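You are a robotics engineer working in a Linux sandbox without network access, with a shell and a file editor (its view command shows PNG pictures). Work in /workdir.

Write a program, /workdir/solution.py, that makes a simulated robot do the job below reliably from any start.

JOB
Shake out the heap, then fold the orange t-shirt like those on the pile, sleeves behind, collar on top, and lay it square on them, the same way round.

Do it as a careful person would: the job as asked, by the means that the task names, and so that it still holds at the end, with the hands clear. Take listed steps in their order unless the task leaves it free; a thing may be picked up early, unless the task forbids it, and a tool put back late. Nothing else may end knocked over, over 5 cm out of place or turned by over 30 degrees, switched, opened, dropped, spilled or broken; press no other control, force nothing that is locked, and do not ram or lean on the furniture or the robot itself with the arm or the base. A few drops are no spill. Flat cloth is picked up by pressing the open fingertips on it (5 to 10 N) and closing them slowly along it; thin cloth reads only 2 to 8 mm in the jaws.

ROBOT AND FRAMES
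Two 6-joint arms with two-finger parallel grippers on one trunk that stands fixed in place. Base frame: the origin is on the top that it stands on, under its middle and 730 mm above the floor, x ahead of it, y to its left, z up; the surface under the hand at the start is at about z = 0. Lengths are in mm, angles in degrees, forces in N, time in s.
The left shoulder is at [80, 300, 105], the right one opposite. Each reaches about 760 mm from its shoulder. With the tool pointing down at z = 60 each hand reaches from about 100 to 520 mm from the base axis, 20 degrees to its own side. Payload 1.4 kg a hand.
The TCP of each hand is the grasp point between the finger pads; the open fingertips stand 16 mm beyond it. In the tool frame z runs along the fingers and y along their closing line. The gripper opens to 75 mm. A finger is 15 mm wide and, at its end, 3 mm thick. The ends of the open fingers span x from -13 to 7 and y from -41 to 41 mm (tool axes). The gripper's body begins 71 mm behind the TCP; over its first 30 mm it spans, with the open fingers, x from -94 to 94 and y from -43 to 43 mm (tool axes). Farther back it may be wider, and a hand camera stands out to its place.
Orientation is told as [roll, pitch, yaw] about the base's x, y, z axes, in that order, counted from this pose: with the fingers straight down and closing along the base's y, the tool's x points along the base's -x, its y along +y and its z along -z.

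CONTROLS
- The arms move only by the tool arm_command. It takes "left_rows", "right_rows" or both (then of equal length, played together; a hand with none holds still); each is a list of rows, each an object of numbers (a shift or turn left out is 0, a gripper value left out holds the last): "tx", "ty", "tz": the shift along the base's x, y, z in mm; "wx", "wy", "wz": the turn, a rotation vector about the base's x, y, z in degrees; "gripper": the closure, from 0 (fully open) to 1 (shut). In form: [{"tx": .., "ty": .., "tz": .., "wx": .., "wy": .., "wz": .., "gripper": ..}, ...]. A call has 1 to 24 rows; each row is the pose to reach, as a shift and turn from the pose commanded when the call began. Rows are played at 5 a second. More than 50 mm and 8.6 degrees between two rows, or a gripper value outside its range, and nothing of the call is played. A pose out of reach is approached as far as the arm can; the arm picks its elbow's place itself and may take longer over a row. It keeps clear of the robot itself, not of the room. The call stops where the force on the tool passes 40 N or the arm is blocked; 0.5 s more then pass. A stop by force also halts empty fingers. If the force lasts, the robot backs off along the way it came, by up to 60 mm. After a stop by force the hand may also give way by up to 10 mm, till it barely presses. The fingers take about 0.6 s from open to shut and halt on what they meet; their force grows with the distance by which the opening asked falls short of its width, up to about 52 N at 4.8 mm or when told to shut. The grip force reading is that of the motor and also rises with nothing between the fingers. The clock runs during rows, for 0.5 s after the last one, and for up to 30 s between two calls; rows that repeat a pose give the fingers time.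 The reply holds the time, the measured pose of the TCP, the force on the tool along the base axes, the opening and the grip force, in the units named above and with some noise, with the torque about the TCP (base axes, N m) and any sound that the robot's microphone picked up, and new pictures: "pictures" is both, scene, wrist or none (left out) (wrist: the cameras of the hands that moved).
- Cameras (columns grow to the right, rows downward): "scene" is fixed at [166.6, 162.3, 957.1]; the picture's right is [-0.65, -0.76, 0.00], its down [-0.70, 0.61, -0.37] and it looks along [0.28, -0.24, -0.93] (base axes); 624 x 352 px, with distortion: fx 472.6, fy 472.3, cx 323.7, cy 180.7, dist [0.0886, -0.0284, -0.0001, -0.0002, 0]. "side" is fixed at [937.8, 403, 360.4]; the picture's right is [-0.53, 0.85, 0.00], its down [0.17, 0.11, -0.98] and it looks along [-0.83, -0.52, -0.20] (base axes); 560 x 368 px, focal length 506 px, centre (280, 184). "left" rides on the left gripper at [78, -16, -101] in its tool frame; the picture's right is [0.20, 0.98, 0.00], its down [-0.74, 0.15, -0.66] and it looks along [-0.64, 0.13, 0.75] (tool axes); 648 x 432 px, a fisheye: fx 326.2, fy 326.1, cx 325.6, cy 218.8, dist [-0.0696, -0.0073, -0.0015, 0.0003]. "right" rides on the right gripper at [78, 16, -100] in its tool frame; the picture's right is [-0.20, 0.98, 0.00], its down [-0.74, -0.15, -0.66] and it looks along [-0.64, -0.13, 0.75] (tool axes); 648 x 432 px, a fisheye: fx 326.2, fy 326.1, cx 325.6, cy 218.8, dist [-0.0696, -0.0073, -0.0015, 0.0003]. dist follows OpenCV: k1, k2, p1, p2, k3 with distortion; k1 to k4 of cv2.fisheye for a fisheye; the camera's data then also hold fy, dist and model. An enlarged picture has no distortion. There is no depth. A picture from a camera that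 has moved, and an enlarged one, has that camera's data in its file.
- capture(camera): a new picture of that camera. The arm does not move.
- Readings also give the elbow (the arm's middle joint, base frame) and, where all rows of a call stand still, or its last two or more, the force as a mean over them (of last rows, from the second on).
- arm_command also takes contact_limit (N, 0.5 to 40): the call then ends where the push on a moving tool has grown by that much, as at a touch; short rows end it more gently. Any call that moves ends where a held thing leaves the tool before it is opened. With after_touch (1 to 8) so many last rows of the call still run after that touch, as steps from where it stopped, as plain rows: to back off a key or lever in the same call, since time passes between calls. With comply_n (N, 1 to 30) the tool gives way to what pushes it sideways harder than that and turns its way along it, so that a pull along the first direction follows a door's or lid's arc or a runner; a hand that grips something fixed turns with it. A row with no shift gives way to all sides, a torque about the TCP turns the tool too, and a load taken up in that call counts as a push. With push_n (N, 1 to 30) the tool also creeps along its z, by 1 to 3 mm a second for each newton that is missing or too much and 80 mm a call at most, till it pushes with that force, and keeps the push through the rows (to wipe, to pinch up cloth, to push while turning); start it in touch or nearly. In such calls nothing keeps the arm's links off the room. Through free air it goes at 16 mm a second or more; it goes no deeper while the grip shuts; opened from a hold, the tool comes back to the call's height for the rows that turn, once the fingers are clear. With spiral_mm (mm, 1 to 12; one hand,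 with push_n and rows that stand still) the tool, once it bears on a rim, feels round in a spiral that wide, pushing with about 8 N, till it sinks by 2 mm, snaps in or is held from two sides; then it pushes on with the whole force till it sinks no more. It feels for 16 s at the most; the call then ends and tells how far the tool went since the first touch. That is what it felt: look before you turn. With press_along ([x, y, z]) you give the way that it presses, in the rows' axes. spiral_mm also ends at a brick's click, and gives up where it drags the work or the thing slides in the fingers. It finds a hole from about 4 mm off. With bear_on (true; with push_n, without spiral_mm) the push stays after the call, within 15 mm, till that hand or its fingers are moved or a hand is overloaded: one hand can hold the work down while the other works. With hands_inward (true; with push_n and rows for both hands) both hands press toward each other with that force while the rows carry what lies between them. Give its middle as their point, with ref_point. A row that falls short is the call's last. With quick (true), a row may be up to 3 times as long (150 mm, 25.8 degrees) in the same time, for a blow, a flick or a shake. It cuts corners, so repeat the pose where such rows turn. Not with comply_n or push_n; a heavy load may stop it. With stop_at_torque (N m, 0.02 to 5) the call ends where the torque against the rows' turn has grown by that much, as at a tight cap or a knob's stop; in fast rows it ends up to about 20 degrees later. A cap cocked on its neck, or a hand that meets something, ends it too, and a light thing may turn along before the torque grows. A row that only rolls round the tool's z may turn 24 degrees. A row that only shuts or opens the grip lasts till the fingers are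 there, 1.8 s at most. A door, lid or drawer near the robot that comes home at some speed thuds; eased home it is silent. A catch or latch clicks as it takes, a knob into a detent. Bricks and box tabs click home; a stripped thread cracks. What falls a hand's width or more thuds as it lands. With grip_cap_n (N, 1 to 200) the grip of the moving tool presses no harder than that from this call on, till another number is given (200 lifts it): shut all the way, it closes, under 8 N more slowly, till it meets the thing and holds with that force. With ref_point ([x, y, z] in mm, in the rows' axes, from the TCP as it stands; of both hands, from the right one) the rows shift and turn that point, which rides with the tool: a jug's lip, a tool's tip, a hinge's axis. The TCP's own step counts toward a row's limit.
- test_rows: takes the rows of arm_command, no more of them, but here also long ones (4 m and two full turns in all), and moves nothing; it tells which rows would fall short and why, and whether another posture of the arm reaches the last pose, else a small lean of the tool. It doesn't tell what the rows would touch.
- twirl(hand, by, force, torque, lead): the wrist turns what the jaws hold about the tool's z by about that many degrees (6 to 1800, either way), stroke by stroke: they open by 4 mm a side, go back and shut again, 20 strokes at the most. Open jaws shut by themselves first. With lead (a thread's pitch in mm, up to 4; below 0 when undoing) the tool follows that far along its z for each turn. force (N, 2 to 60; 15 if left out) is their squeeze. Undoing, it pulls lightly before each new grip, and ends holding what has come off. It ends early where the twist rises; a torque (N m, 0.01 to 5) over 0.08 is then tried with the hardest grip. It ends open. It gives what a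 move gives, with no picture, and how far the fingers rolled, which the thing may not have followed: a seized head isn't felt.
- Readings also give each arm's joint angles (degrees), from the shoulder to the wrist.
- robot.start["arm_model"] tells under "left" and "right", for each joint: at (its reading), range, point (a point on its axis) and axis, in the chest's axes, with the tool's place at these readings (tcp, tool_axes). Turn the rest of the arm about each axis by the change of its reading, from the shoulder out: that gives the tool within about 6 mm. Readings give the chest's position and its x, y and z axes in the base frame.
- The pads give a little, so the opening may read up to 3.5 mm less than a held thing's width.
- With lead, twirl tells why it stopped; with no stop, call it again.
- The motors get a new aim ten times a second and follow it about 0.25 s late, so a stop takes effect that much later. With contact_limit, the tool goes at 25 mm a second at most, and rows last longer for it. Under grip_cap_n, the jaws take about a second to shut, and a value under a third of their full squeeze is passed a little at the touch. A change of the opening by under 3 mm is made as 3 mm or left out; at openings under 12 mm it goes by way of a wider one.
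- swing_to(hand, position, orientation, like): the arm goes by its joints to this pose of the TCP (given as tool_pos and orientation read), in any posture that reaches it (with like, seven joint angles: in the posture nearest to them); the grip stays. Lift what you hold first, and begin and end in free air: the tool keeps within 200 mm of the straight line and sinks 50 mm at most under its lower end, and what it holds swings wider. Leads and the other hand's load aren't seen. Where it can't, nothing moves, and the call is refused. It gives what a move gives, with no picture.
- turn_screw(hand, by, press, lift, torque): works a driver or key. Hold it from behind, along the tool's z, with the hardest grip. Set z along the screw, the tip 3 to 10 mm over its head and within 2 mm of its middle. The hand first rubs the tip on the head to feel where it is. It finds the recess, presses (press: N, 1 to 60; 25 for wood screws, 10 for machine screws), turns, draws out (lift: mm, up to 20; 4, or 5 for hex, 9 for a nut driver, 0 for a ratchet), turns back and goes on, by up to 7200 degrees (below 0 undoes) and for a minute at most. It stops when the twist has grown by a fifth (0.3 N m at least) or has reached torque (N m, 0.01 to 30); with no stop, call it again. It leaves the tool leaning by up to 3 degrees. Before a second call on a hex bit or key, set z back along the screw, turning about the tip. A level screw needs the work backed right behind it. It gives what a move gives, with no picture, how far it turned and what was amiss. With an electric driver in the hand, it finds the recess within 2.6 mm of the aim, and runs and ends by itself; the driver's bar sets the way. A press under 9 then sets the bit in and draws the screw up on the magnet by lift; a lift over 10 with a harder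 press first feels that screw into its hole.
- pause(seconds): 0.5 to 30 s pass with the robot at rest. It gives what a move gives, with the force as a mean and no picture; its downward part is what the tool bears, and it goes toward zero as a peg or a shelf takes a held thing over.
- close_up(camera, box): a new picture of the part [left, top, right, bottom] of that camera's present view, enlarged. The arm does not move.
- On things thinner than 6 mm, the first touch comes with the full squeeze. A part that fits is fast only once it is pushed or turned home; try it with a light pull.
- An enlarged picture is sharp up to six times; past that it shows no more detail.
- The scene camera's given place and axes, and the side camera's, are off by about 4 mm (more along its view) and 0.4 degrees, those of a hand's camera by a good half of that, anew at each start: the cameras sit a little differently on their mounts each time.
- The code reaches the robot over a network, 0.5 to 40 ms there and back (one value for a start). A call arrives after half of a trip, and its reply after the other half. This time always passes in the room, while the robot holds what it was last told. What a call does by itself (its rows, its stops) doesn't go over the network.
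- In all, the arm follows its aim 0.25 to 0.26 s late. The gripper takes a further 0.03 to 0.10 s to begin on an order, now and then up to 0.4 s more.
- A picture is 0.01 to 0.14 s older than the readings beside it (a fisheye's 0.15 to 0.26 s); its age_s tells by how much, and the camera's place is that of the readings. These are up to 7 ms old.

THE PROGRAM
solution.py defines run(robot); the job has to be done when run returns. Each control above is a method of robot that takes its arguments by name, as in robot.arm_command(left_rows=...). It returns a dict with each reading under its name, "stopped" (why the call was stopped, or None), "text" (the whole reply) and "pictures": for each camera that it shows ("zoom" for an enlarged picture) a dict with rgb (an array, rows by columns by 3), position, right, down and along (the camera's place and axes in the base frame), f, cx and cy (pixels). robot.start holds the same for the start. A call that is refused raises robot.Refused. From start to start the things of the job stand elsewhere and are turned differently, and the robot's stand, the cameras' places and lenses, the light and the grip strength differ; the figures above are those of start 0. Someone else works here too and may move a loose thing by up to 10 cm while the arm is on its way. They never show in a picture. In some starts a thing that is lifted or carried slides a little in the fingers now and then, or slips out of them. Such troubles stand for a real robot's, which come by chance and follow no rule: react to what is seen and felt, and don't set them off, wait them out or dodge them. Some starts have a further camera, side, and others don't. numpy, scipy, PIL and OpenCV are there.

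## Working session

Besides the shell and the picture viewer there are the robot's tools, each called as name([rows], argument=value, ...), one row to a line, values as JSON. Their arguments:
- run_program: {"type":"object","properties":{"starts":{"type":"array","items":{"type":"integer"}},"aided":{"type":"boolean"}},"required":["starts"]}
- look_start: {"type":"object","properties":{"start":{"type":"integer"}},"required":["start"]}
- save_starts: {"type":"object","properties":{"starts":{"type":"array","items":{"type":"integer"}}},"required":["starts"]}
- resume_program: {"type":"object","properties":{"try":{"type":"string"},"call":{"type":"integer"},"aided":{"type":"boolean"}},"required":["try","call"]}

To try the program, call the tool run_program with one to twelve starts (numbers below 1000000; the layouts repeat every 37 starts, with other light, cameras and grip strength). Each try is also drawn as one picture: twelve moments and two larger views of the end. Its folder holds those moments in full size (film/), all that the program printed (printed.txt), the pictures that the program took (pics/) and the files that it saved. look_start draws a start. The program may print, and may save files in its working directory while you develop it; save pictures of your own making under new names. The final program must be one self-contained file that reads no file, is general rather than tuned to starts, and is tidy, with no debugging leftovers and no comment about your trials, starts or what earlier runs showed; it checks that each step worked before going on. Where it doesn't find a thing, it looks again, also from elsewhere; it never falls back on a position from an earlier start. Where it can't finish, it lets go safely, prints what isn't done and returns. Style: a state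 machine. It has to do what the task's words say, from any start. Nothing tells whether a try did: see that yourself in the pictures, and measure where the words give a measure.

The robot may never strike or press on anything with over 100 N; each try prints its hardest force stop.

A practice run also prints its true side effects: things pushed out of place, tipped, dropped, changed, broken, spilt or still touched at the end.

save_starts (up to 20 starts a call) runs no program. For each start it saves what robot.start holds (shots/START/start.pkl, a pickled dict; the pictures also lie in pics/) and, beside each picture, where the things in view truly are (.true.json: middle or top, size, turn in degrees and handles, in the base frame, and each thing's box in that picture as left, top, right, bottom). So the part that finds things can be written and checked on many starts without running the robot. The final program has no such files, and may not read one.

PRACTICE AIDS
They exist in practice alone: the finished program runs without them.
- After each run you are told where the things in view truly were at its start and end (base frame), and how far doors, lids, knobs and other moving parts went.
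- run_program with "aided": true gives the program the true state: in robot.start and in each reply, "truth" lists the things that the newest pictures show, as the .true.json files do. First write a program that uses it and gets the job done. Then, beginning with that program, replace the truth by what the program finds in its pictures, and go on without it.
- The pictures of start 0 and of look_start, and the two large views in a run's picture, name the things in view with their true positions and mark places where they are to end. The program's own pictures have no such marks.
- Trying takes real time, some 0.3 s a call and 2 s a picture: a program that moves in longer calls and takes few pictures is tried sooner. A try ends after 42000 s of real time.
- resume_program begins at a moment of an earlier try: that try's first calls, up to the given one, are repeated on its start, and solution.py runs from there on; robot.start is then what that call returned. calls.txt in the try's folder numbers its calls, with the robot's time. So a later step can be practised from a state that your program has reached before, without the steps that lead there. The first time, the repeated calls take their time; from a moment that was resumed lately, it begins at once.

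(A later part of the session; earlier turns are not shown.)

View /workdir/dev/m.png

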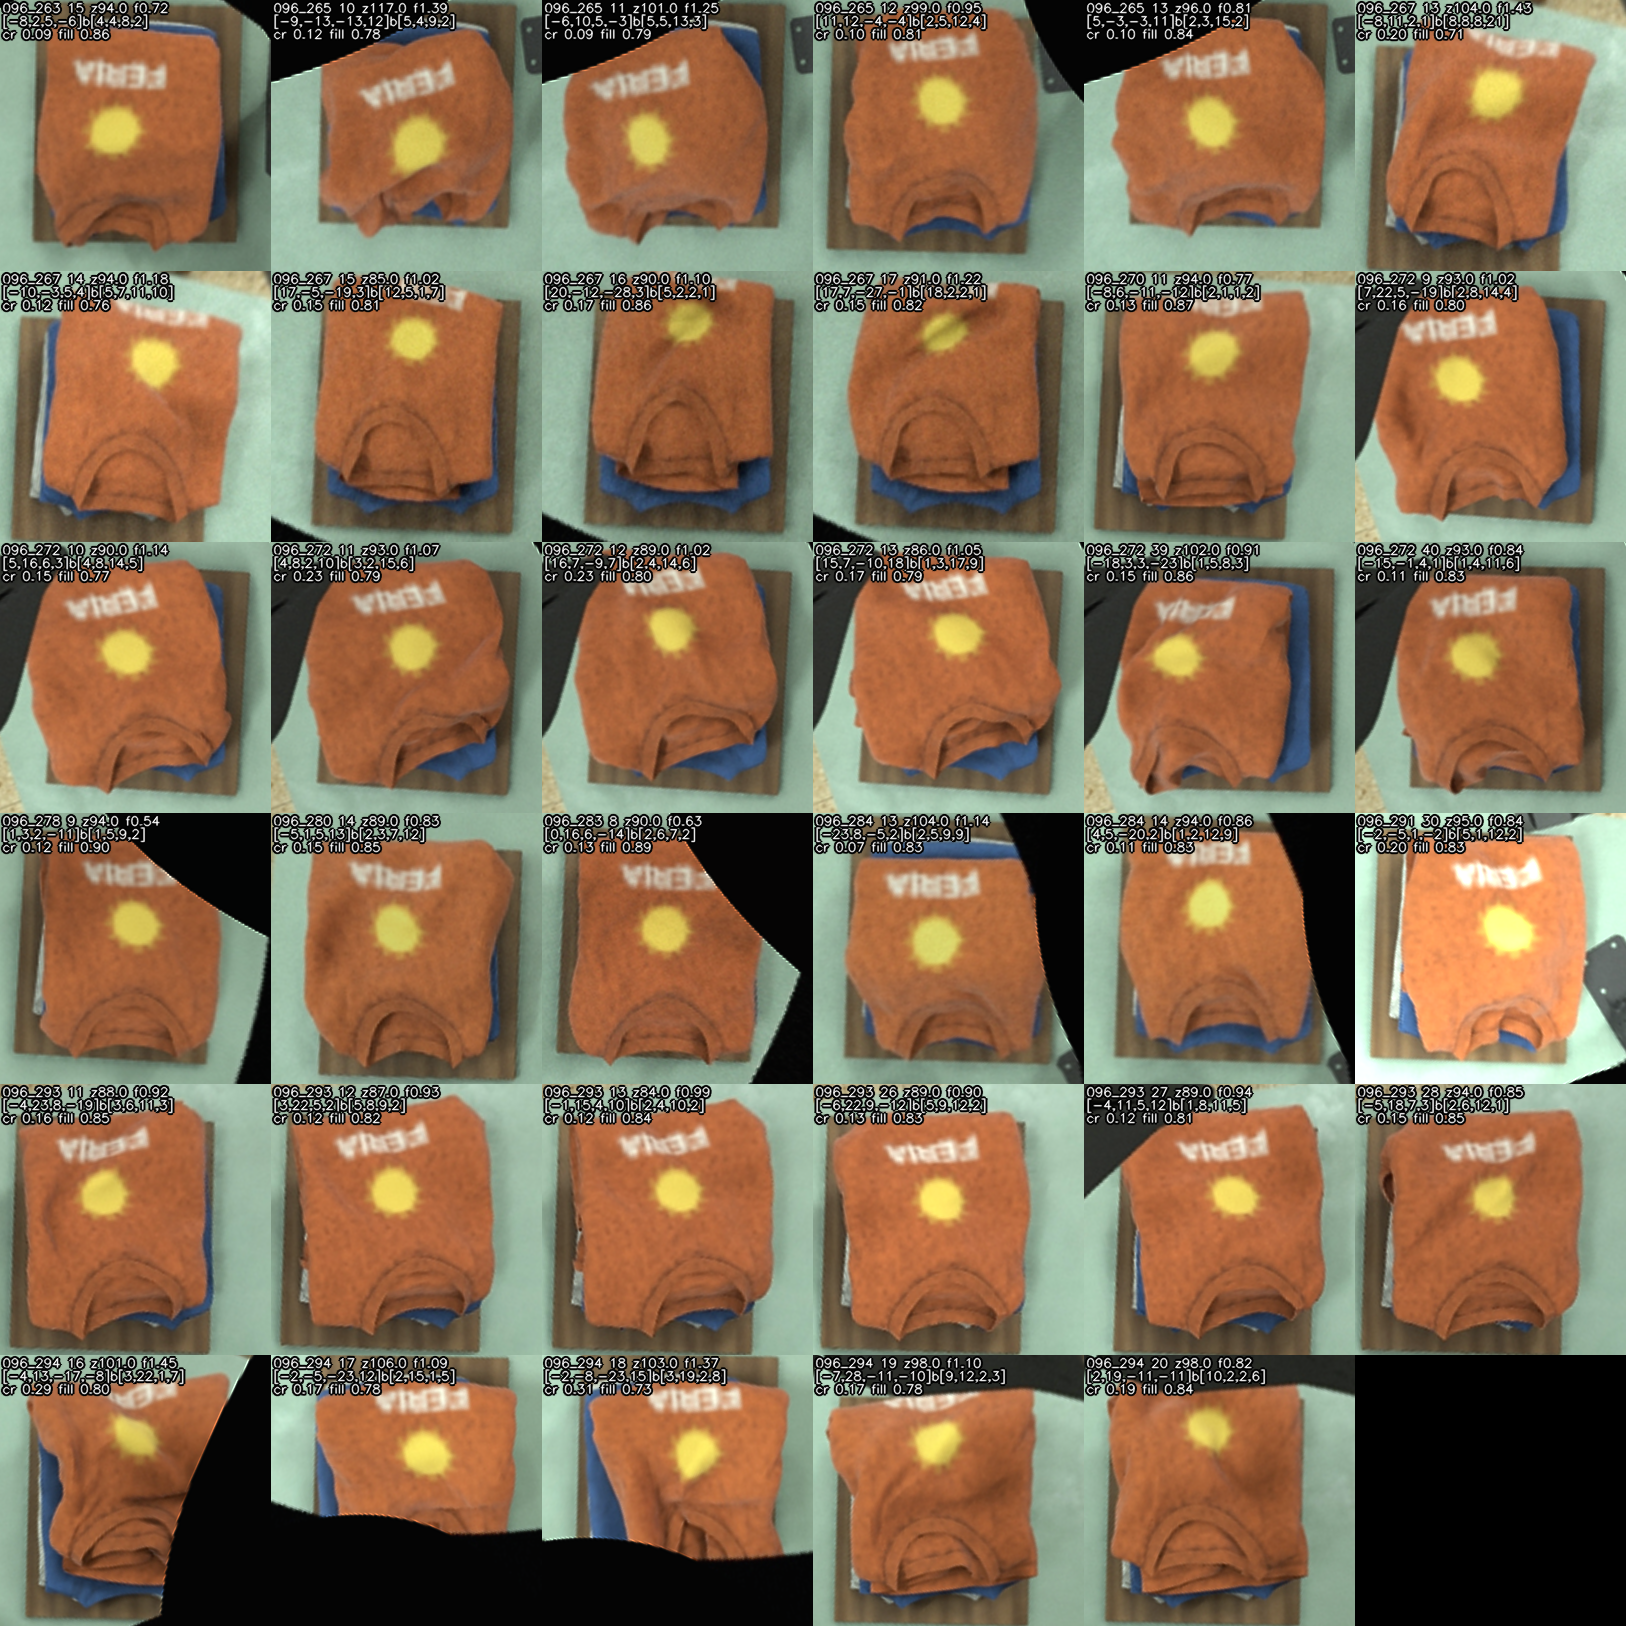

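```bash
cd /workdir/runs; grep -H 'ODD' 07[5-9]*/log.txt 08*/log.txt 09*/log.txt | sed 's/ l \[.*ODD/ ODD/' | grep -v 'held thing left' | cut -c1-700 | head -30; echo; grep -B7 -A3 'SETBACK stack the shirt cl\|SETBACK square_up the shirt cl' 096_start294/log.txt | cut -c1-150; grep -B8 'SETBACK spread_by_hem the shirt cl' 095_start252/log.txt | cut -c1-150;  grep -B4 -A4 'SETBACK spread_by_tips the shirt cl' 095_start229/log.txt | cut -c1-150
```

```text
089_start210/log.txt:  #249 t=426.7 (+2.0, 20 rows, real 3568) ODD ["left hand out of reach, approached as far as the arm can: row 5 (row 5: the arm would meet the robot's body; short by 15.0 mm and 3.0 degrees)"]
089_start210/log.txt:  #253 t=434.4 (+1.5, 18 rows, real 3626) ODD ["left hand out of reach, approached as far as the arm can: row 1 (row 1: the arm would meet the robot's body; short by 3.0 mm and 1.0 degrees)"]
089_start215/log.txt:  #282 t=496.0 (+0.9, 22 rows, real 4481) ODD ["right hand out of reach, approached as far as the arm can: row 2 (row 2: the arm would meet the robot's body; short by 33.0 mm and 3.0 degrees)"]
089_start215/log.txt:  #284 t=498.4 (+1.4, 18 rows, real 4484) ODD ["right hand out of reach, approached as far as the arm can: row 1 (row 1: the arm would meet the robot's body; short by 3.0 mm and 1.0 degrees)"]
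089_start215/log.txt:  #285 t=500.0 (+1.6, 11 rows, real 4485) ODD ["right hand out of reach, approached as far as the arm can: row 4 (row 4: the arm would meet the robot's body; short by 6.0 mm and 3.0 degrees)", "stopped in row 4 (right hand): the arm was blocked (arm near the robot's body); the commanded pose is now the measured one"]
096_start267/log.txt:  #362 t=641.7 (+1.3, 10 rows, real 3026) ODD ["left hand out of reach, approached as far as the arm can: row 1 (row 1: the arm can't take that pose from this posture; short by 0.0 mm and 4.0 degrees)"]
096_start267/log.txt:  #363 t=643.4 (+1.7, 5 rows, real 3043) ODD ['stopped in row 5 (right hand): the force on the tool passed its limit at 61 N (the readings are from after the stop); the commanded pose is now the measured one']
096_start272/log.txt:  #506 t=932.7 (+6.3, 24 rows, real 4034) ODD ['stopped in row 21 (left hand): the force on the tool passed its limit at 44 N (the readings are from after the stop); the commanded pose is now the measured one']
096_start291/log.txt:  #97 t=119.5 (+1.4, 8 rows, real 470) ODD ["left hand out of reach, approached as far as the arm can: row 1 (row 1: the arm can't take that pose from this posture; short by 0.0 mm and 4.0 degrees)"]
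096_start291/log.txt:  #98 t=121.1 (+1.6, 4 rows, real 497) ODD ['stopped in row 4 (left hand): the force on the tool passed its limit at 44 N (the readings are from after the stop); the commanded pose is now the measured one']
096_start294/log.txt:  #305 t=531.9 (+1.4, 8 rows, real 2627) ODD ["right hand out of reach, approached as far as the arm can: row 1 (row 1: the arm can't take that pose from this posture; short by 0.0 mm and 4.0 degrees)"]
096_start294/log.txt:  #351 t=614.8 (+3.2, 21 rows, real 3066) ODD ['stopped in row 11 (left hand): the force on the tool passed its limit at 40 N (the readings are from after the stop); the commanded pose is now the measured one']

PINCH [('l', (0, -20, 0), (0, -10, -15), 21.1), ('r', (0, 0, 0), (0, 0, 0), 0.0)] [6, 6]
  #300 t=518.7 (+6.1, 24 rows, real 2420) l [253, -177, 31] F[-1, 2, -1] w66.1 r [273, -309, 28] F[0, 0, 1] w66.1  
  #301 t=522.2 (+3.5, 12 rows, real 2463) l [258, -197, 21] F[0, -3, 6] w8.0 r [264, -298, 23] F[1, 3, 7] w9.4  
  #302 t=522.9 (+0.7, 1 rows, real 2476) l [257, -198, 28] F[-1, -2, 1] w8.0 r [264, -298, 25] F[-1, 3, 3] w9.4  
  #303 t=528.2 (+5.3, 24 rows, real 2567) l [250, 183, 149] F[1, -4, 1] w7.7 r [282, 100, 168] F[-2, 2, -1] w9.4  
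  #304 t=530.5 (+2.3, 9 rows, real 2606) l [296, 202, 77] F[1, -3, 1] w7.7 r [330, 122, 96] F[-4, 0, -1] w9.4  
  #305 t=531.9 (+1.4, 8 rows, real 2627) l [291, 212, 69] F[0, -1, 0] w31.8 r [328, 124, 94] F[0, 0, -1] w33.2  ODD ["right hand out of reach, approac
SETBACK stack the shirt clings to a finger
  #306 t=533.6 (+1.7, 5 rows, real 2654) l [318, 201, 55] F[-8, 3, 18] w7.3 r [336, 122, 79] F[-1, -1, 13] w8.8  
  #307 t=536.7 (+3.1, 8 rows, real 2699) l [288, 214, 80] F[1, 0, 0] w3.5 r [336, 106, 100] F[0, 0, 0] w3.8  
  #308 t=541.6 (+4.9, 16 rows, real 2717) l [288, 216, 193] F[0, 1, -1] w0.0 r [332, 101, 214] F[0, 0, -1] w0.0  
--
LOOK 16 16 #333 square_up  call 333 area 32072 {'own_corners': [[276, 119, 63], [270, 118, 57], [357, 177, 86], [346, 173, 58]], 'neck': [264, 141, 74
PINCH [('r', (0, -20, 0), (0, -30, 0), 3.3)] [-6]
  #334 t=581.7 (+6.2, 23 rows, real 2797) l [191, 477, 280] F[0, 1, -1] w0.0 r [352, 128, 72] F[-3, -8, 22] w10.1  
  #335 t=582.4 (+0.7, 1 rows, real 2808) l [192, 477, 280] F[1, 0, 0] w0.0 r [352, 129, 75] F[-2, -7, 15] w10.1  
  #336 t=587.8 (+5.4, 24 rows, real 2906) l [191, 477, 280] F[0, 0, -1] w0.0 r [319, 143, 82] F[-1, -2, 8] w9.8  
  #337 t=588.7 (+0.9, 2 rows, real 2924) l [191, 477, 280] F[0, 0, -1] w0.0 r [323, 145, 80] F[-3, -4, 11] w9.8  
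  #338 t=591.4 (+2.7, 7 rows, real 2964) l [191, 477, 280] F[0, 0, 0] w0.0 r [335, 91, 91] F[-1, 1, 0] w8.4  
SETBACK square_up the shirt clings to a finger
  #339 t=594.3 (+2.9, 11 rows, real 3004) l [191, 480, 128] F[0, 1, 2] w0.0 r [344, 104, 78] F[-2, -4, 8] w8.4  
  #340 t=597.4 (+3.1, 7 rows, real 3030) l [191, 480, 126] F[0, 1, 0] w0.0 r [336, 88, 99] F[1, 1, 0] w6.6  
  #341 t=601.9 (+4.5, 15 rows, real 3049) l [189, 478, 195] F[0, 0, -2] w0.0 r [337, 85, 216] F[-1, 0, -1] w0.0  
  #126 t=173.6 (+0.7, 1 rows, real 1131) l [465, 151, 21] F[2, -1, 0] w3.8 r [459, -104, 20] F[-3, -1, -1] w2.9  
  #127 t=176.6 (+3.0, 12 rows, real 1186) l [486, 139, 504] F[2, -1, 2] w3.6 r [336, -49, 486] F[-1, -1, -2] w2.6  
  #128 t=177.8 (+1.2, 3 rows, real 1206) l [498, 147, 502] F[2, -2, 4] w3.6 r [326, -59, 488] F[2, 1, 1] w2.6  
  #129 t=178.7 (+0.9, 1 rows, real 1217) l [498, 146, 502] F[-1, -1, 0] w3.6 r [325, -61, 488] F[1, 1, 2] w2.6  
LAYDOWN span 283 [230, 230, 10] run 450 pull 14 True
  #130 t=184.6 (+5.9, 24 rows, real 1304) l [591, 72, 419] F[-4, 1, -4] w3.4 r [418, -140, 415] F[1, 1, 1] w2.6  
  #131 t=189.3 (+4.7, 21 rows, real 1353) l [325, 331, 29] F[1, -1, 0] w3.1 r [141, 121, 32] F[1, 2, 1] w2.9  
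  #132 t=191.9 (+2.6, 8 rows, real 1373) l [306, 348, 132] F[0, 0, -1] w0.0 r [121, 133, 136] F[-1, 0, -1] w1.4  
SETBACK spread_by_hem the shirt clings to a finger
LAYDOWN span 329 [220, -240, 10] run 450 pull 4 True
  #119 t=158.0 (+5.8, 24 rows, real 954) l [286, -38, 134] F[2, -2, 0] w3.4 r [414, -320, 129] F[1, 3, 0] w4.0  
  #120 t=159.6 (+1.6, 5 rows, real 1002) l [169, -96, 36] F[0, -1, 1] w3.4 r [288, -377, 32] F[3, 0, 1] w4.0  
  #121 t=162.1 (+2.5, 8 rows, real 1037) l [137, -91, 133] F[0, 1, -1] w1.3 r [268, -394, 133] F[0, 0, -1] w0.0  
SETBACK spread_by_tips the shirt clings to a finger
SETBACK shake_out the shirt clings to a finger
  #122 t=163.8 (+1.7, 5 rows, real 1061) l [135, -94, 54] F[0, 0, 1] w1.3 r [268, -396, 48] F[1, 0, 0] w0.0  
  #123 t=167.0 (+3.2, 9 rows, real 1081) l [137, -89, 159] F[-1, 2, 0] w0.0 r [265, -395, 154] F[-1, 1, 0] w0.0  
  #124 t=169.6 (+2.6, 10 rows, real 1084) l [178, 505, 344] F[0, 0, 1] w0.0 r [178, -503, 341] F[0, 0, -1] w0.0  
```

```bash
cd /workdir/dev; wc -l src/*.py; cat src/c_rig.py
```

```text
  210 src/a_kin.py
  151 src/b_cam.py
  156 src/c_rig.py
  165 src/d_look.py
  263 src/e_hold.py
  172 src/f_spread.py
  318 src/g_shirt.py
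  162 src/h_fold.py
  317 src/j_job.py
 1914 total
# ---------------------------------------------------------------- motion

class Setback(Exception):
    """A step did not go as planned, so that the things have to be looked at anew."""


class Lost(Setback):
    """A shirt is not where it was, so that the whole table has to be searched."""


PARK = np.array([-60.0, -20.0, 75.0, 80.0, 90.0, 0.0])
DRAWN_IN = np.array([-60.0, -35.0, 83.0, 78.0, 90.0, 0.0])
JAWS, HELD_WIDTH = 75.0, 0.9
ROW_NAMES = ("tx", "ty", "tz", "wx", "wy", "wz", "gripper")
# Paces, as the longest step between two rows.
CREEP, GENTLE, CARRYING, STEADY, BRISK, FLICK = 14.0, 26.0, 33.0, 46.0, 90.0, 140.0


def between(keys, stations):
    """Values at fractional row numbers of a table."""
    keys = np.asarray(keys, float)
    flat = keys.reshape(len(keys), -1)
    columns = [np.interp(stations, np.arange(len(keys)), column) for column in flat.T]
    return np.stack(columns, -1).reshape(np.shape(stations) + keys.shape[1:])


def dense(keys, count):
    """A table with `count` rows on each of its legs."""
    return between(keys, np.arange(count * (len(keys) - 1) + 1) / count)


class Rig:
    """Both arms. Moves are queued as rows of postures and jaw openings, and played by flush."""

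    def __init__(self, robot):
        self.robot, self.reply = robot, robot.start
        self.cameras = {hand: Camera(robot.start, hand) for hand in HANDS}
        self.arms = {hand: Arm(hand, np.zeros(len(ERROR_SIZES))) for hand in HANDS}
        self.random = np.random.default_rng(0)
        self.opening = dict.fromkeys(HANDS, JAWS)
        self.queue, self.aim, self.commanded = [], {}, {}
        self.adrift = False     # whether a move has ended early, which leaves the commanded pose in doubt
        self.take_stock()

    def take_stock(self):
        self.queue = []
        self.aim = self.joints()
        self.commanded = {hand: read_pose(self.reply, hand) for hand in HANDS}

    def joints(self):
        return {hand: read_joints(self.reply, hand) for hand in HANDS}

    def lag(self, hand):
        """How far the tool is held back from its aim."""
        return np.subtract(*self.arms[hand].pose([self.aim[hand], read_joints(self.reply, hand)])[0])

    def width(self, hand):
        return self.reply[hand + "_width"]

    def stay(self, rows=1, openings=None):
        self.opening = {**self.opening, **(openings or {})}
        self.queue += [(self.aim, self.opening)] * rows

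    def lead(self, paths, pace, openings=None):
        """Queue rows that take each of these hands through its postures, all in step."""
        keys = {hand: np.vstack([self.aim[hand], path]) for hand, path in paths.items()}
        legs = max(map(len, keys.values())) - 1
        stations = np.linspace(0, legs, 24 * legs + 1)
        effort = np.full(24 * legs, 1e-6)
        for hand, postures in keys.items():
            q = between(postures, stations)
            p, axes = NOMINAL[hand].pose(q)
            turns = Rotation.from_matrix(axes[1:] @ axes[:-1].transpose(0, 2, 1)).magnitude()
            effort = np.maximum.reduce([effort, norm(np.diff(p, axis=0)), 6.0 * np.degrees(turns),
                                        4.5 * np.abs(np.diff(q, axis=0)).max(1)])
        spent = np.r_[0.0, np.cumsum(effort)]
        for station in np.interp(np.linspace(0, spent[-1], int(np.ceil(spent[-1] / pace)) + 1)[1:], spent, stations):
            self.aim = {**self.aim, **{hand: between(postures, station) for hand, postures in keys.items()}}
            self.stay(1, openings)

    def rows(self, hand, steps):
        """These steps as a table of shifts, turns and closures from the pose commanded last."""
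        origin, origin_axes = self.commanded[hand]
        p, axes = NOMINAL[hand].pose([aim[hand] for aim, _ in steps])
        turns = Rotation.from_matrix(axes @ origin_axes.T).as_rotvec(degrees=True)
        return np.c_[p - origin, turns, [1.0 - opening[hand] / JAWS for _, opening in steps]]

    def flush(self):
        while self.queue:
            tables = {hand: self.rows(hand, self.queue[:24]) for hand in HANDS}
            # A call stays short of a half turn, where the rotation vector jumps.
            count = min(np.cumprod(norm(table[:, 3:6]) < 160.0).sum() for table in tables.values())
            rows = {h + "_rows": [dict(zip(ROW_NAMES, row)) for row in tables[h][:count].tolist()] for h in HANDS}
            try:
                self.reply = self.robot.arm_command(**rows, quick=True)
            except self.robot.Refused as refusal:
                self.queue, self.aim = [], self.joints()
                raise Setback(f"a move was refused: {refusal}") from refusal
            stop = self.reply["stopped"] or ""
            slip = re.search(r"row (\d+) \((left|right) hand\): the held thing left", stop)
            shortfalls = re.findall(r"short by ([\d.]+) mm and ([\d.]+) degrees", self.reply["text"])
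            if slip and self.width(slip[2]) >= HELD_WIDTH:
                # Cloth that buckles between the jaws ends a call as if it had slipped out.
                self.commanded = {hand: read_pose(self.reply, hand) for hand in HANDS}
                self.queue = self.queue[max(int(slip[1]) - 1, 1):]
            elif stop or (np.array(shortfalls, float) > 4.0).any():
                self.reply, self.adrift = self.robot.pause(seconds=0.5), True
                self.take_stock()
                raise Setback(f"a move ended early: {stop or 'out of reach'}")
            else:
                self.commanded = {hand: NOMINAL[hand].pose(self.queue[count - 1][0][hand]) for hand in HANDS}
                self.queue = self.queue[count:]

    def gaps(self, pairs):
        """For pairs of postures: each arm's height, gap to the robot and outreach, and the gap between the arms."""
        balls = [self.arms[hand].balls(pairs[:, i]) for i, hand in enumerate(HANDS)]
        heights = [(b[:, FROM_ELBOW, 2] - BALL_RADII[FROM_ELBOW]).min(-1) for b in balls]
        return np.stack(heights + [own_gap(b) for b in balls] + [*outreach(pairs).T, arms_gap(*balls)], -1)

    def travel(self, goals, openings=None):
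        """Queue a way through free air to these postures."""
        ends = np.array([[self.aim[hand] for hand in HANDS], [goals.get(hand, self.aim[hand]) for hand in HANDS]])
        needed = np.minimum([100.0, 100.0, 15.0, 15.0, 50.0, 50.0, 30.0], self.gaps(ends).min(0) - 3.0)
        # Detours lead through blends of the two ends and the drawn-in posture, with the first joint blended apart.
        blends = self.random.dirichlet([0.3] * 3, (1500, 2, 2, 2))[..., [0, 1, 1, 1, 1, 1], :]
        detours = (blends * np.stack([*ends, [DRAWN_IN] * 2], -1)).sum(-1)
        ways = [ends] + [np.array([ends[0], *detour[:1 + i % 2], ends[1]]) for i, detour in enumerate(detours)]
        for way in sorted(ways, key=lambda w: np.abs(np.diff(w, axis=0)).max((1, 2)).sum() + 10 * len(w)):
            if (self.gaps(between(way, np.linspace(0, len(way) - 1, 20 * len(way)))) > needed).all():
                for pair in way[1:]:
                    self.lead(dict(zip(HANDS, pair)), BRISK, openings)
                return
        raise Setback("the arms find no free way")

    def park(self):
        """Park both arms. A swing to the very pose that they are in makes the commanded pose certain again."""
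        self.travel(dict.fromkeys(HANDS, PARK))
        self.flush()
        for hand in HANDS * self.adrift:
            p, axes = NOMINAL[hand].pose(PARK)
            orientation = Rotation.from_matrix(axes @ FINGERS_DOWN).as_euler("xyz", degrees=True)
            try:
                self.reply = self.robot.swing_to(hand=hand, position=p.tolist(), orientation=orientation.tolist())
            except self.robot.Refused as refusal:
                raise Setback(f"a swing was refused: {refusal}") from refusal
            self.commanded[hand] = p, axes
        self.adrift = False

    def photograph(self, hand, q):
        """A view from this posture, with the other arm parked."""
        self.travel({hand: q, OTHER[hand]: PARK}, dict.fromkeys(HANDS, 0.0))
        self.stay(2)
        self.flush()
        return View(hand, self.robot.capture(camera=hand)["pictures"][hand]["rgb"], self.joints())
```

```bash
cd /workdir/dev; cat src/e_hold.py
```

```text
# ---------------------------------------------------------------- planning how a hand is held

FINGERTIP = np.array([-3.0, 0.0, 16.0])
HOVER, POISED = 115.0, 36.0
ARMS_APART = 14.0
SHOULDER_LIFT = np.array([0.0, 20.0, 0.0, 0.0, 0.0, 0.0])
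# The attitudes to choose from: a twist, a lean that keeps both fingertips level, and a roll that does not.
ATTITUDE_TICKS = np.arange(-180.0, 180.0, 15.0), np.arange(-100.0, 101.0, 10.0), np.arange(-90.0, 91.0, 15.0)
TWIST, LEAN, ROLL = (ticks.ravel() for ticks in np.meshgrid(*ATTITUDE_TICKS, indexing="ij"))
ATTITUDES = turn(2, TWIST) @ Rotation.from_rotvec(np.c_[ROLL, LEAN, 0 * ROLL], degrees=True).as_matrix() @ FINGERS_DOWN
CHANGE_COSTS = [(wrap(ticks[:, None] - ticks) / scale) ** 2 for ticks, scale in zip(ATTITUDE_TICKS, (15.0, 36.0, 36.0))]


@dataclass
class Stroke:
    """What one hand does: it pinches at the first point of a way, and lets go at the last."""
    way: np.ndarray             # places of the fingertips
    across: np.ndarray          # heading of the line in which the fingers should close, for all points or for each
    leeway: float = 90.0        # by how much that heading may be off at the pinch
    slant: np.ndarray = 0.0     # how far the fingers point along that heading instead of down
    bank: np.ndarray = 0.0      # and how far to the left of it
    strictness: float = 1.0     # how much it matters that the hand turns only as these angles do
    opening: float = 45.0
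    wipe: np.ndarray = 0.0      # shift of the opened fingers before they rise
    press: float = 7.0          # in newtons
    thickness: float = 0.0      # the least that the jaws should hold
    pinches: bool = True        # if not, the way begins where the hand is
    lets_go: bool = True
    level: bool = False         # whether the line between the fingertips has to stay level, and end on its heading

    def pinch_alone(self):
        angles = {name: np.ravel(getattr(self, name))[0] for name in ("across", "slant", "bank")}
        return replace(self, way=self.way[:1], wipe=0.0, lets_go=False, **angles)

    def stations(self):
        """The way with two places of approach and three of retreat, and the wanted turn of the hand at each."""
        first, last = self.way[0], self.way[-1] + self.wipe
        approach = [at_height(first, max(HOVER, first[2] + 80.0)), first + POISED * UP] if self.pinches else [first] * 2
        retreat = [last + 30.0 * UP, at_height(last, max(HOVER, last[2] + 60.0))] if self.lets_go else [last] * 2
        across, slant, bank = (np.pad(np.broadcast_to(angles, len(self.way)), (2, 3), "edge")
                               for angles in (self.across, self.slant, self.bank))
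        return np.vstack([approach, self.way, last, retreat]), turn(2, across) @ turn(0, bank) @ turn(1, -slant)


class Route:
    """All postures in which a hand can pass the stations of a stroke, and the cheapest chain of them."""

    def __init__(self, hands, hand, stroke):
        self.stroke, self.arm = stroke, hands.rig.arms[hand]
        tips, turns = stroke.stations()
        axes = turns[:, None] @ ATTITUDES
        self.choices = self.arm.joints(tips[:, None] - axes @ FINGERTIP, axes)
        self.reached = ~np.isnan(self.choices[..., 0])
        self.choice_balls = self.arm.balls(self.choices[self.reached]).astype(np.float32)
        self.stiffness = 60.0 * stroke.strictness / np.clip(norm(np.diff(tips, axis=0)), 15.0, 90.0)
        deviation, tilt = np.abs(wrap(TWIST - 90.0, 180.0)), np.hypot(LEAN, ROLL)
        wishes = np.tile((tilt / 120.0) ** 2 + stroke.level * np.abs(ROLL), (len(tips), 1))
        wishes[-4] += stroke.lets_go * ((tilt / 25.0) ** 2 + (deviation / 50.0) ** 2)
        wishes[-4] += stroke.level * (deviation ** 2 + ROLL ** 2)
        if stroke.pinches:
            uneven = np.abs(axes[2, :, 2, 1]) > abs(turns[2, 2, 0]) + 0.02
            allowed = ~uneven & (np.abs(ROLL) < 20.0) & (tilt < 55.0) & (deviation <= stroke.leeway)
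            wishes[2] = np.where(allowed, (deviation / 30.0) ** 2 + (LEAN / 25.0) ** 2 + (ROLL / 10.0) ** 2, np.inf)
        else:
            wishes[2] = 200.0 * ((axes[2] - self.arm.pose(hands.rig.aim[hand])[1]) ** 2).sum((1, 2))
        leeway = hands.leeway(self.arm, self.choice_balls)
        self.costs = np.where(self.reached, wishes, np.inf)
        self.costs[self.reached] += np.where(leeway > 0.0, np.maximum(18.0 - leeway, 0.0) / 25.0, np.inf)
        self.choose(self.costs)

    def choose(self, costs):
        totals = costs.reshape(-1, *map(len, ATTITUDE_TICKS)).copy()
        for i, stiffness in enumerate(self.stiffness):
            onward = totals[i]
            for changes in CHANGE_COSTS:
                onward = (onward[..., None] + stiffness * changes[:, None, None]).min(0)
            totals[i + 1] += onward
        chain, self.cost = [totals[-1].argmin()], totals[-1].min()
        for total, stiffness in zip(totals[-2::-1], self.stiffness[::-1]):
            changes = sum(np.ix_(*(c[i] for c, i in zip(CHANGE_COSTS, np.unravel_index(chain[0], total.shape)))))
            chain.insert(0, (total + stiffness * changes).argmin())
        self.postures = self.choices[np.arange(len(chain)), chain]
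        self.balls = self.arm.balls(self.postures)

    def avoid(self, other_balls, softness):
        """Choose anew, keeping away from the other arm as it stands at each station."""
        parts = np.split(self.choice_balls, np.cumsum(self.reached.sum(1))[:-1])
        gaps = np.concatenate([arms_gap(part, other) for part, other in zip(parts, other_balls)])
        costs = self.costs.copy()
        costs[self.reached] += (np.maximum(2.0 * ARMS_APART - gaps, 0.0) / softness) ** 2
        self.choose(costs)

    def touching(self, opening):
        """The posture for the pinch in which the lower fingertip just touches, with the jaws this wide open."""
        rise = opening / 2 * abs(self.arm.pose(self.postures[2])[1][2, 1])
        return between(self.postures[[2, 1]], max(rise - 4.0, 0.0) / POISED)

    def is_sound(self):
        """Whether the hand also stays on its way, and clear of the robot, between the stations."""
        postures = dense(self.postures, 2)
        places = self.arm.pose(postures)[0]
        return norm(places - dense(places[::2], 2)).max() < 35.0 and own_gap(self.arm.balls(postures)).min() > 15.0


def hands_for(point):
    """The hands that can get to a point, the nearer one first. The other would have to pass behind the mast."""
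    return sorted(HANDS, key=lambda hand: -NOMINAL[hand].side * point[1])[:2 if point[0] > 60.0 else 1]


def cost_of(plan):
    return sum(route.cost for route in plan.values())


def cheapest(plans):
    return min(filter(None, plans), key=cost_of, default=None)


# ---------------------------------------------------------------- pinching and carrying

class Hands:
    """Plans and makes strokes, with one hand or with both in step. A plan gives the route for each hand."""

    def __init__(self, rig, table):
        self.rig, self.table = rig, table
        self.misses = 0     # setbacks in a row; they make the next try differ

    def leeway(self, arm, balls):
        """How much more room an arm has than it needs from itself, the mast and what is on the table."""
        hand = balls[..., WRIST_AND_PALM, :]
        over = hand[..., 2] - BALL_RADII[WRIST_AND_PALM] - self.table.grid.sample(self.table.heights, hand)
        return np.minimum(over.min(-1) - 5.0, own_gap(balls) - 20.0)

    def plan(self, strokes):
        """A plan for these strokes with which the arms stay apart; None if there is none."""
        if any(np.isnan(stroke.way).any() for stroke in strokes.values()):
            return None
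        if any(len(s.way) > 1 and s.pinches for s in strokes.values()):
            if not self.plan({hand: stroke.pinch_alone() for hand, stroke in strokes.items()}):
                return None
        routes = {hand: Route(self, hand, stroke) for hand, stroke in strokes.items()}
        if np.isinf(cost_of(routes)):
            return None
        return cheapest(self.keep_apart({hand: copy.copy(routes[hand]) for hand in order})
                        for order in itertools.permutations(routes))

    def keep_apart(self, plan):
        """Let the arms give way to each other in turn, ever more firmly; gives the plan if that succeeds."""
        parked = np.tile(PARK, (max(len(route.postures) for route in plan.values()), 1))

        def balls(hand, steps):
            return self.rig.arms[hand].balls(dense(plan[hand].postures if hand in plan else parked, steps))

        needed = ARMS_APART + 5.0 * min(self.misses, 2)
        for softness, hand in itertools.product((40.0, 20.0, 10.0, 4.0), plan):
            if arms_gap(balls("left", 2), balls("right", 2)).min() < needed + 4.0:
                plan[hand].avoid(balls(OTHER[hand], 1), softness)
        apart = arms_gap(balls("left", 2), balls("right", 2)).min() > needed
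        return plan if apart and all(route.is_sound() for route in plan.values()) else None

    def plan_either(self, *strokes):
        """The best plan for one hand to make the first of these strokes that can be made."""
        for stroke in strokes:
            if plan := cheapest(self.plan({hand: stroke}) for hand in hands_for(stroke.way[0])):
                return plan
        return None

    def tip(self, hand):
        p, axes = self.rig.arms[hand].pose(self.rig.aim[hand])
        return p + axes @ FINGERTIP

    def plan_onward(self, ways, across=0.0, **manner):
        """A plan to go on along these ways from where the hands are."""
        return self.plan({hand: Stroke(np.vstack([self.tip(hand), way]), across, pinches=False, **manner)
                          for hand, way in ways.items()})

    def approach(self, plan):
        self.rig.travel({**dict.fromkeys(HANDS, PARK), **{h: r.postures[0] for h, r in plan.items()}},
                        {h: r.stroke.opening for h, r in plan.items()})
        self.rig.stay()
        self.advance(plan, slice(1, 2), STEADY)

    def pinch(self, plan):
        """Press the open fingertips on the cloth and close them."""
        self.approach(plan)
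        self.rig.lead({h: [r.touching(r.stroke.opening)] for h, r in plan.items()}, CREEP)
        for i, share in enumerate((1.0, 1.0, 0.84, 0.68, 0.52, 0.36, 0.2, 0.0)):
            # The press changes from row to row, since a row that only works the jaws would wait for them.
            extra = 3.0 * min(self.misses, 1) + i % 2
            openings = {h: share * r.stroke.opening for h, r in plan.items()}
            aims = {h: [r.arm.pressing(r.touching(openings[h]), r.stroke.press + extra)] for h, r in plan.items()}
            self.rig.lead(aims, CREEP, openings)
        self.rig.flush()
        self.advance(plan, slice(2, 3), STEADY)
        self.rig.flush()
        if self.misses < 2 and any(self.rig.width(hand) < route.stroke.thickness for hand, route in plan.items()):
            self.rig.stay(2, dict.fromkeys(plan, JAWS))
            self.advance(plan, slice(1, None, -1), GENTLE)
            raise Setback("a hand has not caught all layers")
        self.check_hold(plan)

    def brush(self, plan):
        """Follow the way with the fingers open."""
        self.approach(plan)
        self.advance(plan, slice(2, -3), CREEP)
        self.withdraw(plan)

    def advance(self, plan, part, pace):
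        self.rig.lead({hand: route.postures[part] for hand, route in plan.items()}, pace)

    def check_hold(self, plan):
        self.rig.flush()
        if any(self.rig.width(hand) < HELD_WIDTH for hand in plan):
            raise Setback("a hand is empty")

    def let_go(self, plan):
        self.rig.stay(2, {hand: self.rig.width(hand) + 24.0 for hand in plan})
        self.withdraw(plan)

    def withdraw(self, plan):
        self.advance(plan, slice(-3, -1), GENTLE)
        self.advance(plan, slice(-1, None), STEADY)
        if self.cloth_clings():
            raise Setback("the shirt clings to a finger")

    def cloth_clings(self):
        """Shut the jaws, which should be empty, and tell whether they meet cloth."""
        self.rig.stay(1, dict.fromkeys(HANDS, 0.0))
        self.rig.flush()
        return any(self.rig.width(hand) >= HELD_WIDTH for hand in HANDS)

    def carry(self, plan, pace, landing=0):
        """Follow the way and let go; the cloth is given time to hang still before so many last points."""
        self.advance(plan, slice(3, -3 - landing), pace)
        if landing:
            self.rig.stay(7)
            self.advance(plan, slice(-3 - landing, -3), pace)
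        self.check_hold(plan)
        self.let_go(plan)

    def shift_to(self, heights):
        """Queue a move of these hands straight up or down to these heights; tells whether they can go there."""
        ways = {hand: np.linspace(self.tip(hand), at_height(self.tip(hand), z), 6)[1:] for hand, z in heights.items()}
        if plan := self.plan_onward(ways, lets_go=False):
            self.advance(plan, slice(3, -3), GENTLE)
        return bool(plan)

    def set_down(self):
        """From any state: lower what a hand still holds, open, rise and park."""
        places = {hand: self.tip(hand) for hand in HANDS}
        if any(self.rig.opening[hand] == 0 and self.rig.width(hand) >= HELD_WIDTH for hand in HANDS):
            floors = {hand: self.table.grid.sample(self.table.heights, places[hand]) + 25.0 for hand in HANDS}
            with suppress(Setback):
                self.shift_to({hand: min(places[hand][2], floors[hand]) for hand in HANDS})
                self.rig.flush()
        for opening, height in ((40.0, HOVER + 20.0), (JAWS, 250.0), (JAWS, 350.0)):
            self.rig.stay(3, dict.fromkeys(HANDS, opening))
            if not self.shift_to({hand: max(self.tip(hand)[2], height) for hand in HANDS}):
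                self.rig.lead({h: [self.rig.aim[h] - SHOULDER_LIFT * (self.tip(h)[2] < HOVER)] for h in HANDS}, GENTLE)
            if not self.cloth_clings():
                break
        self.rig.park()
```

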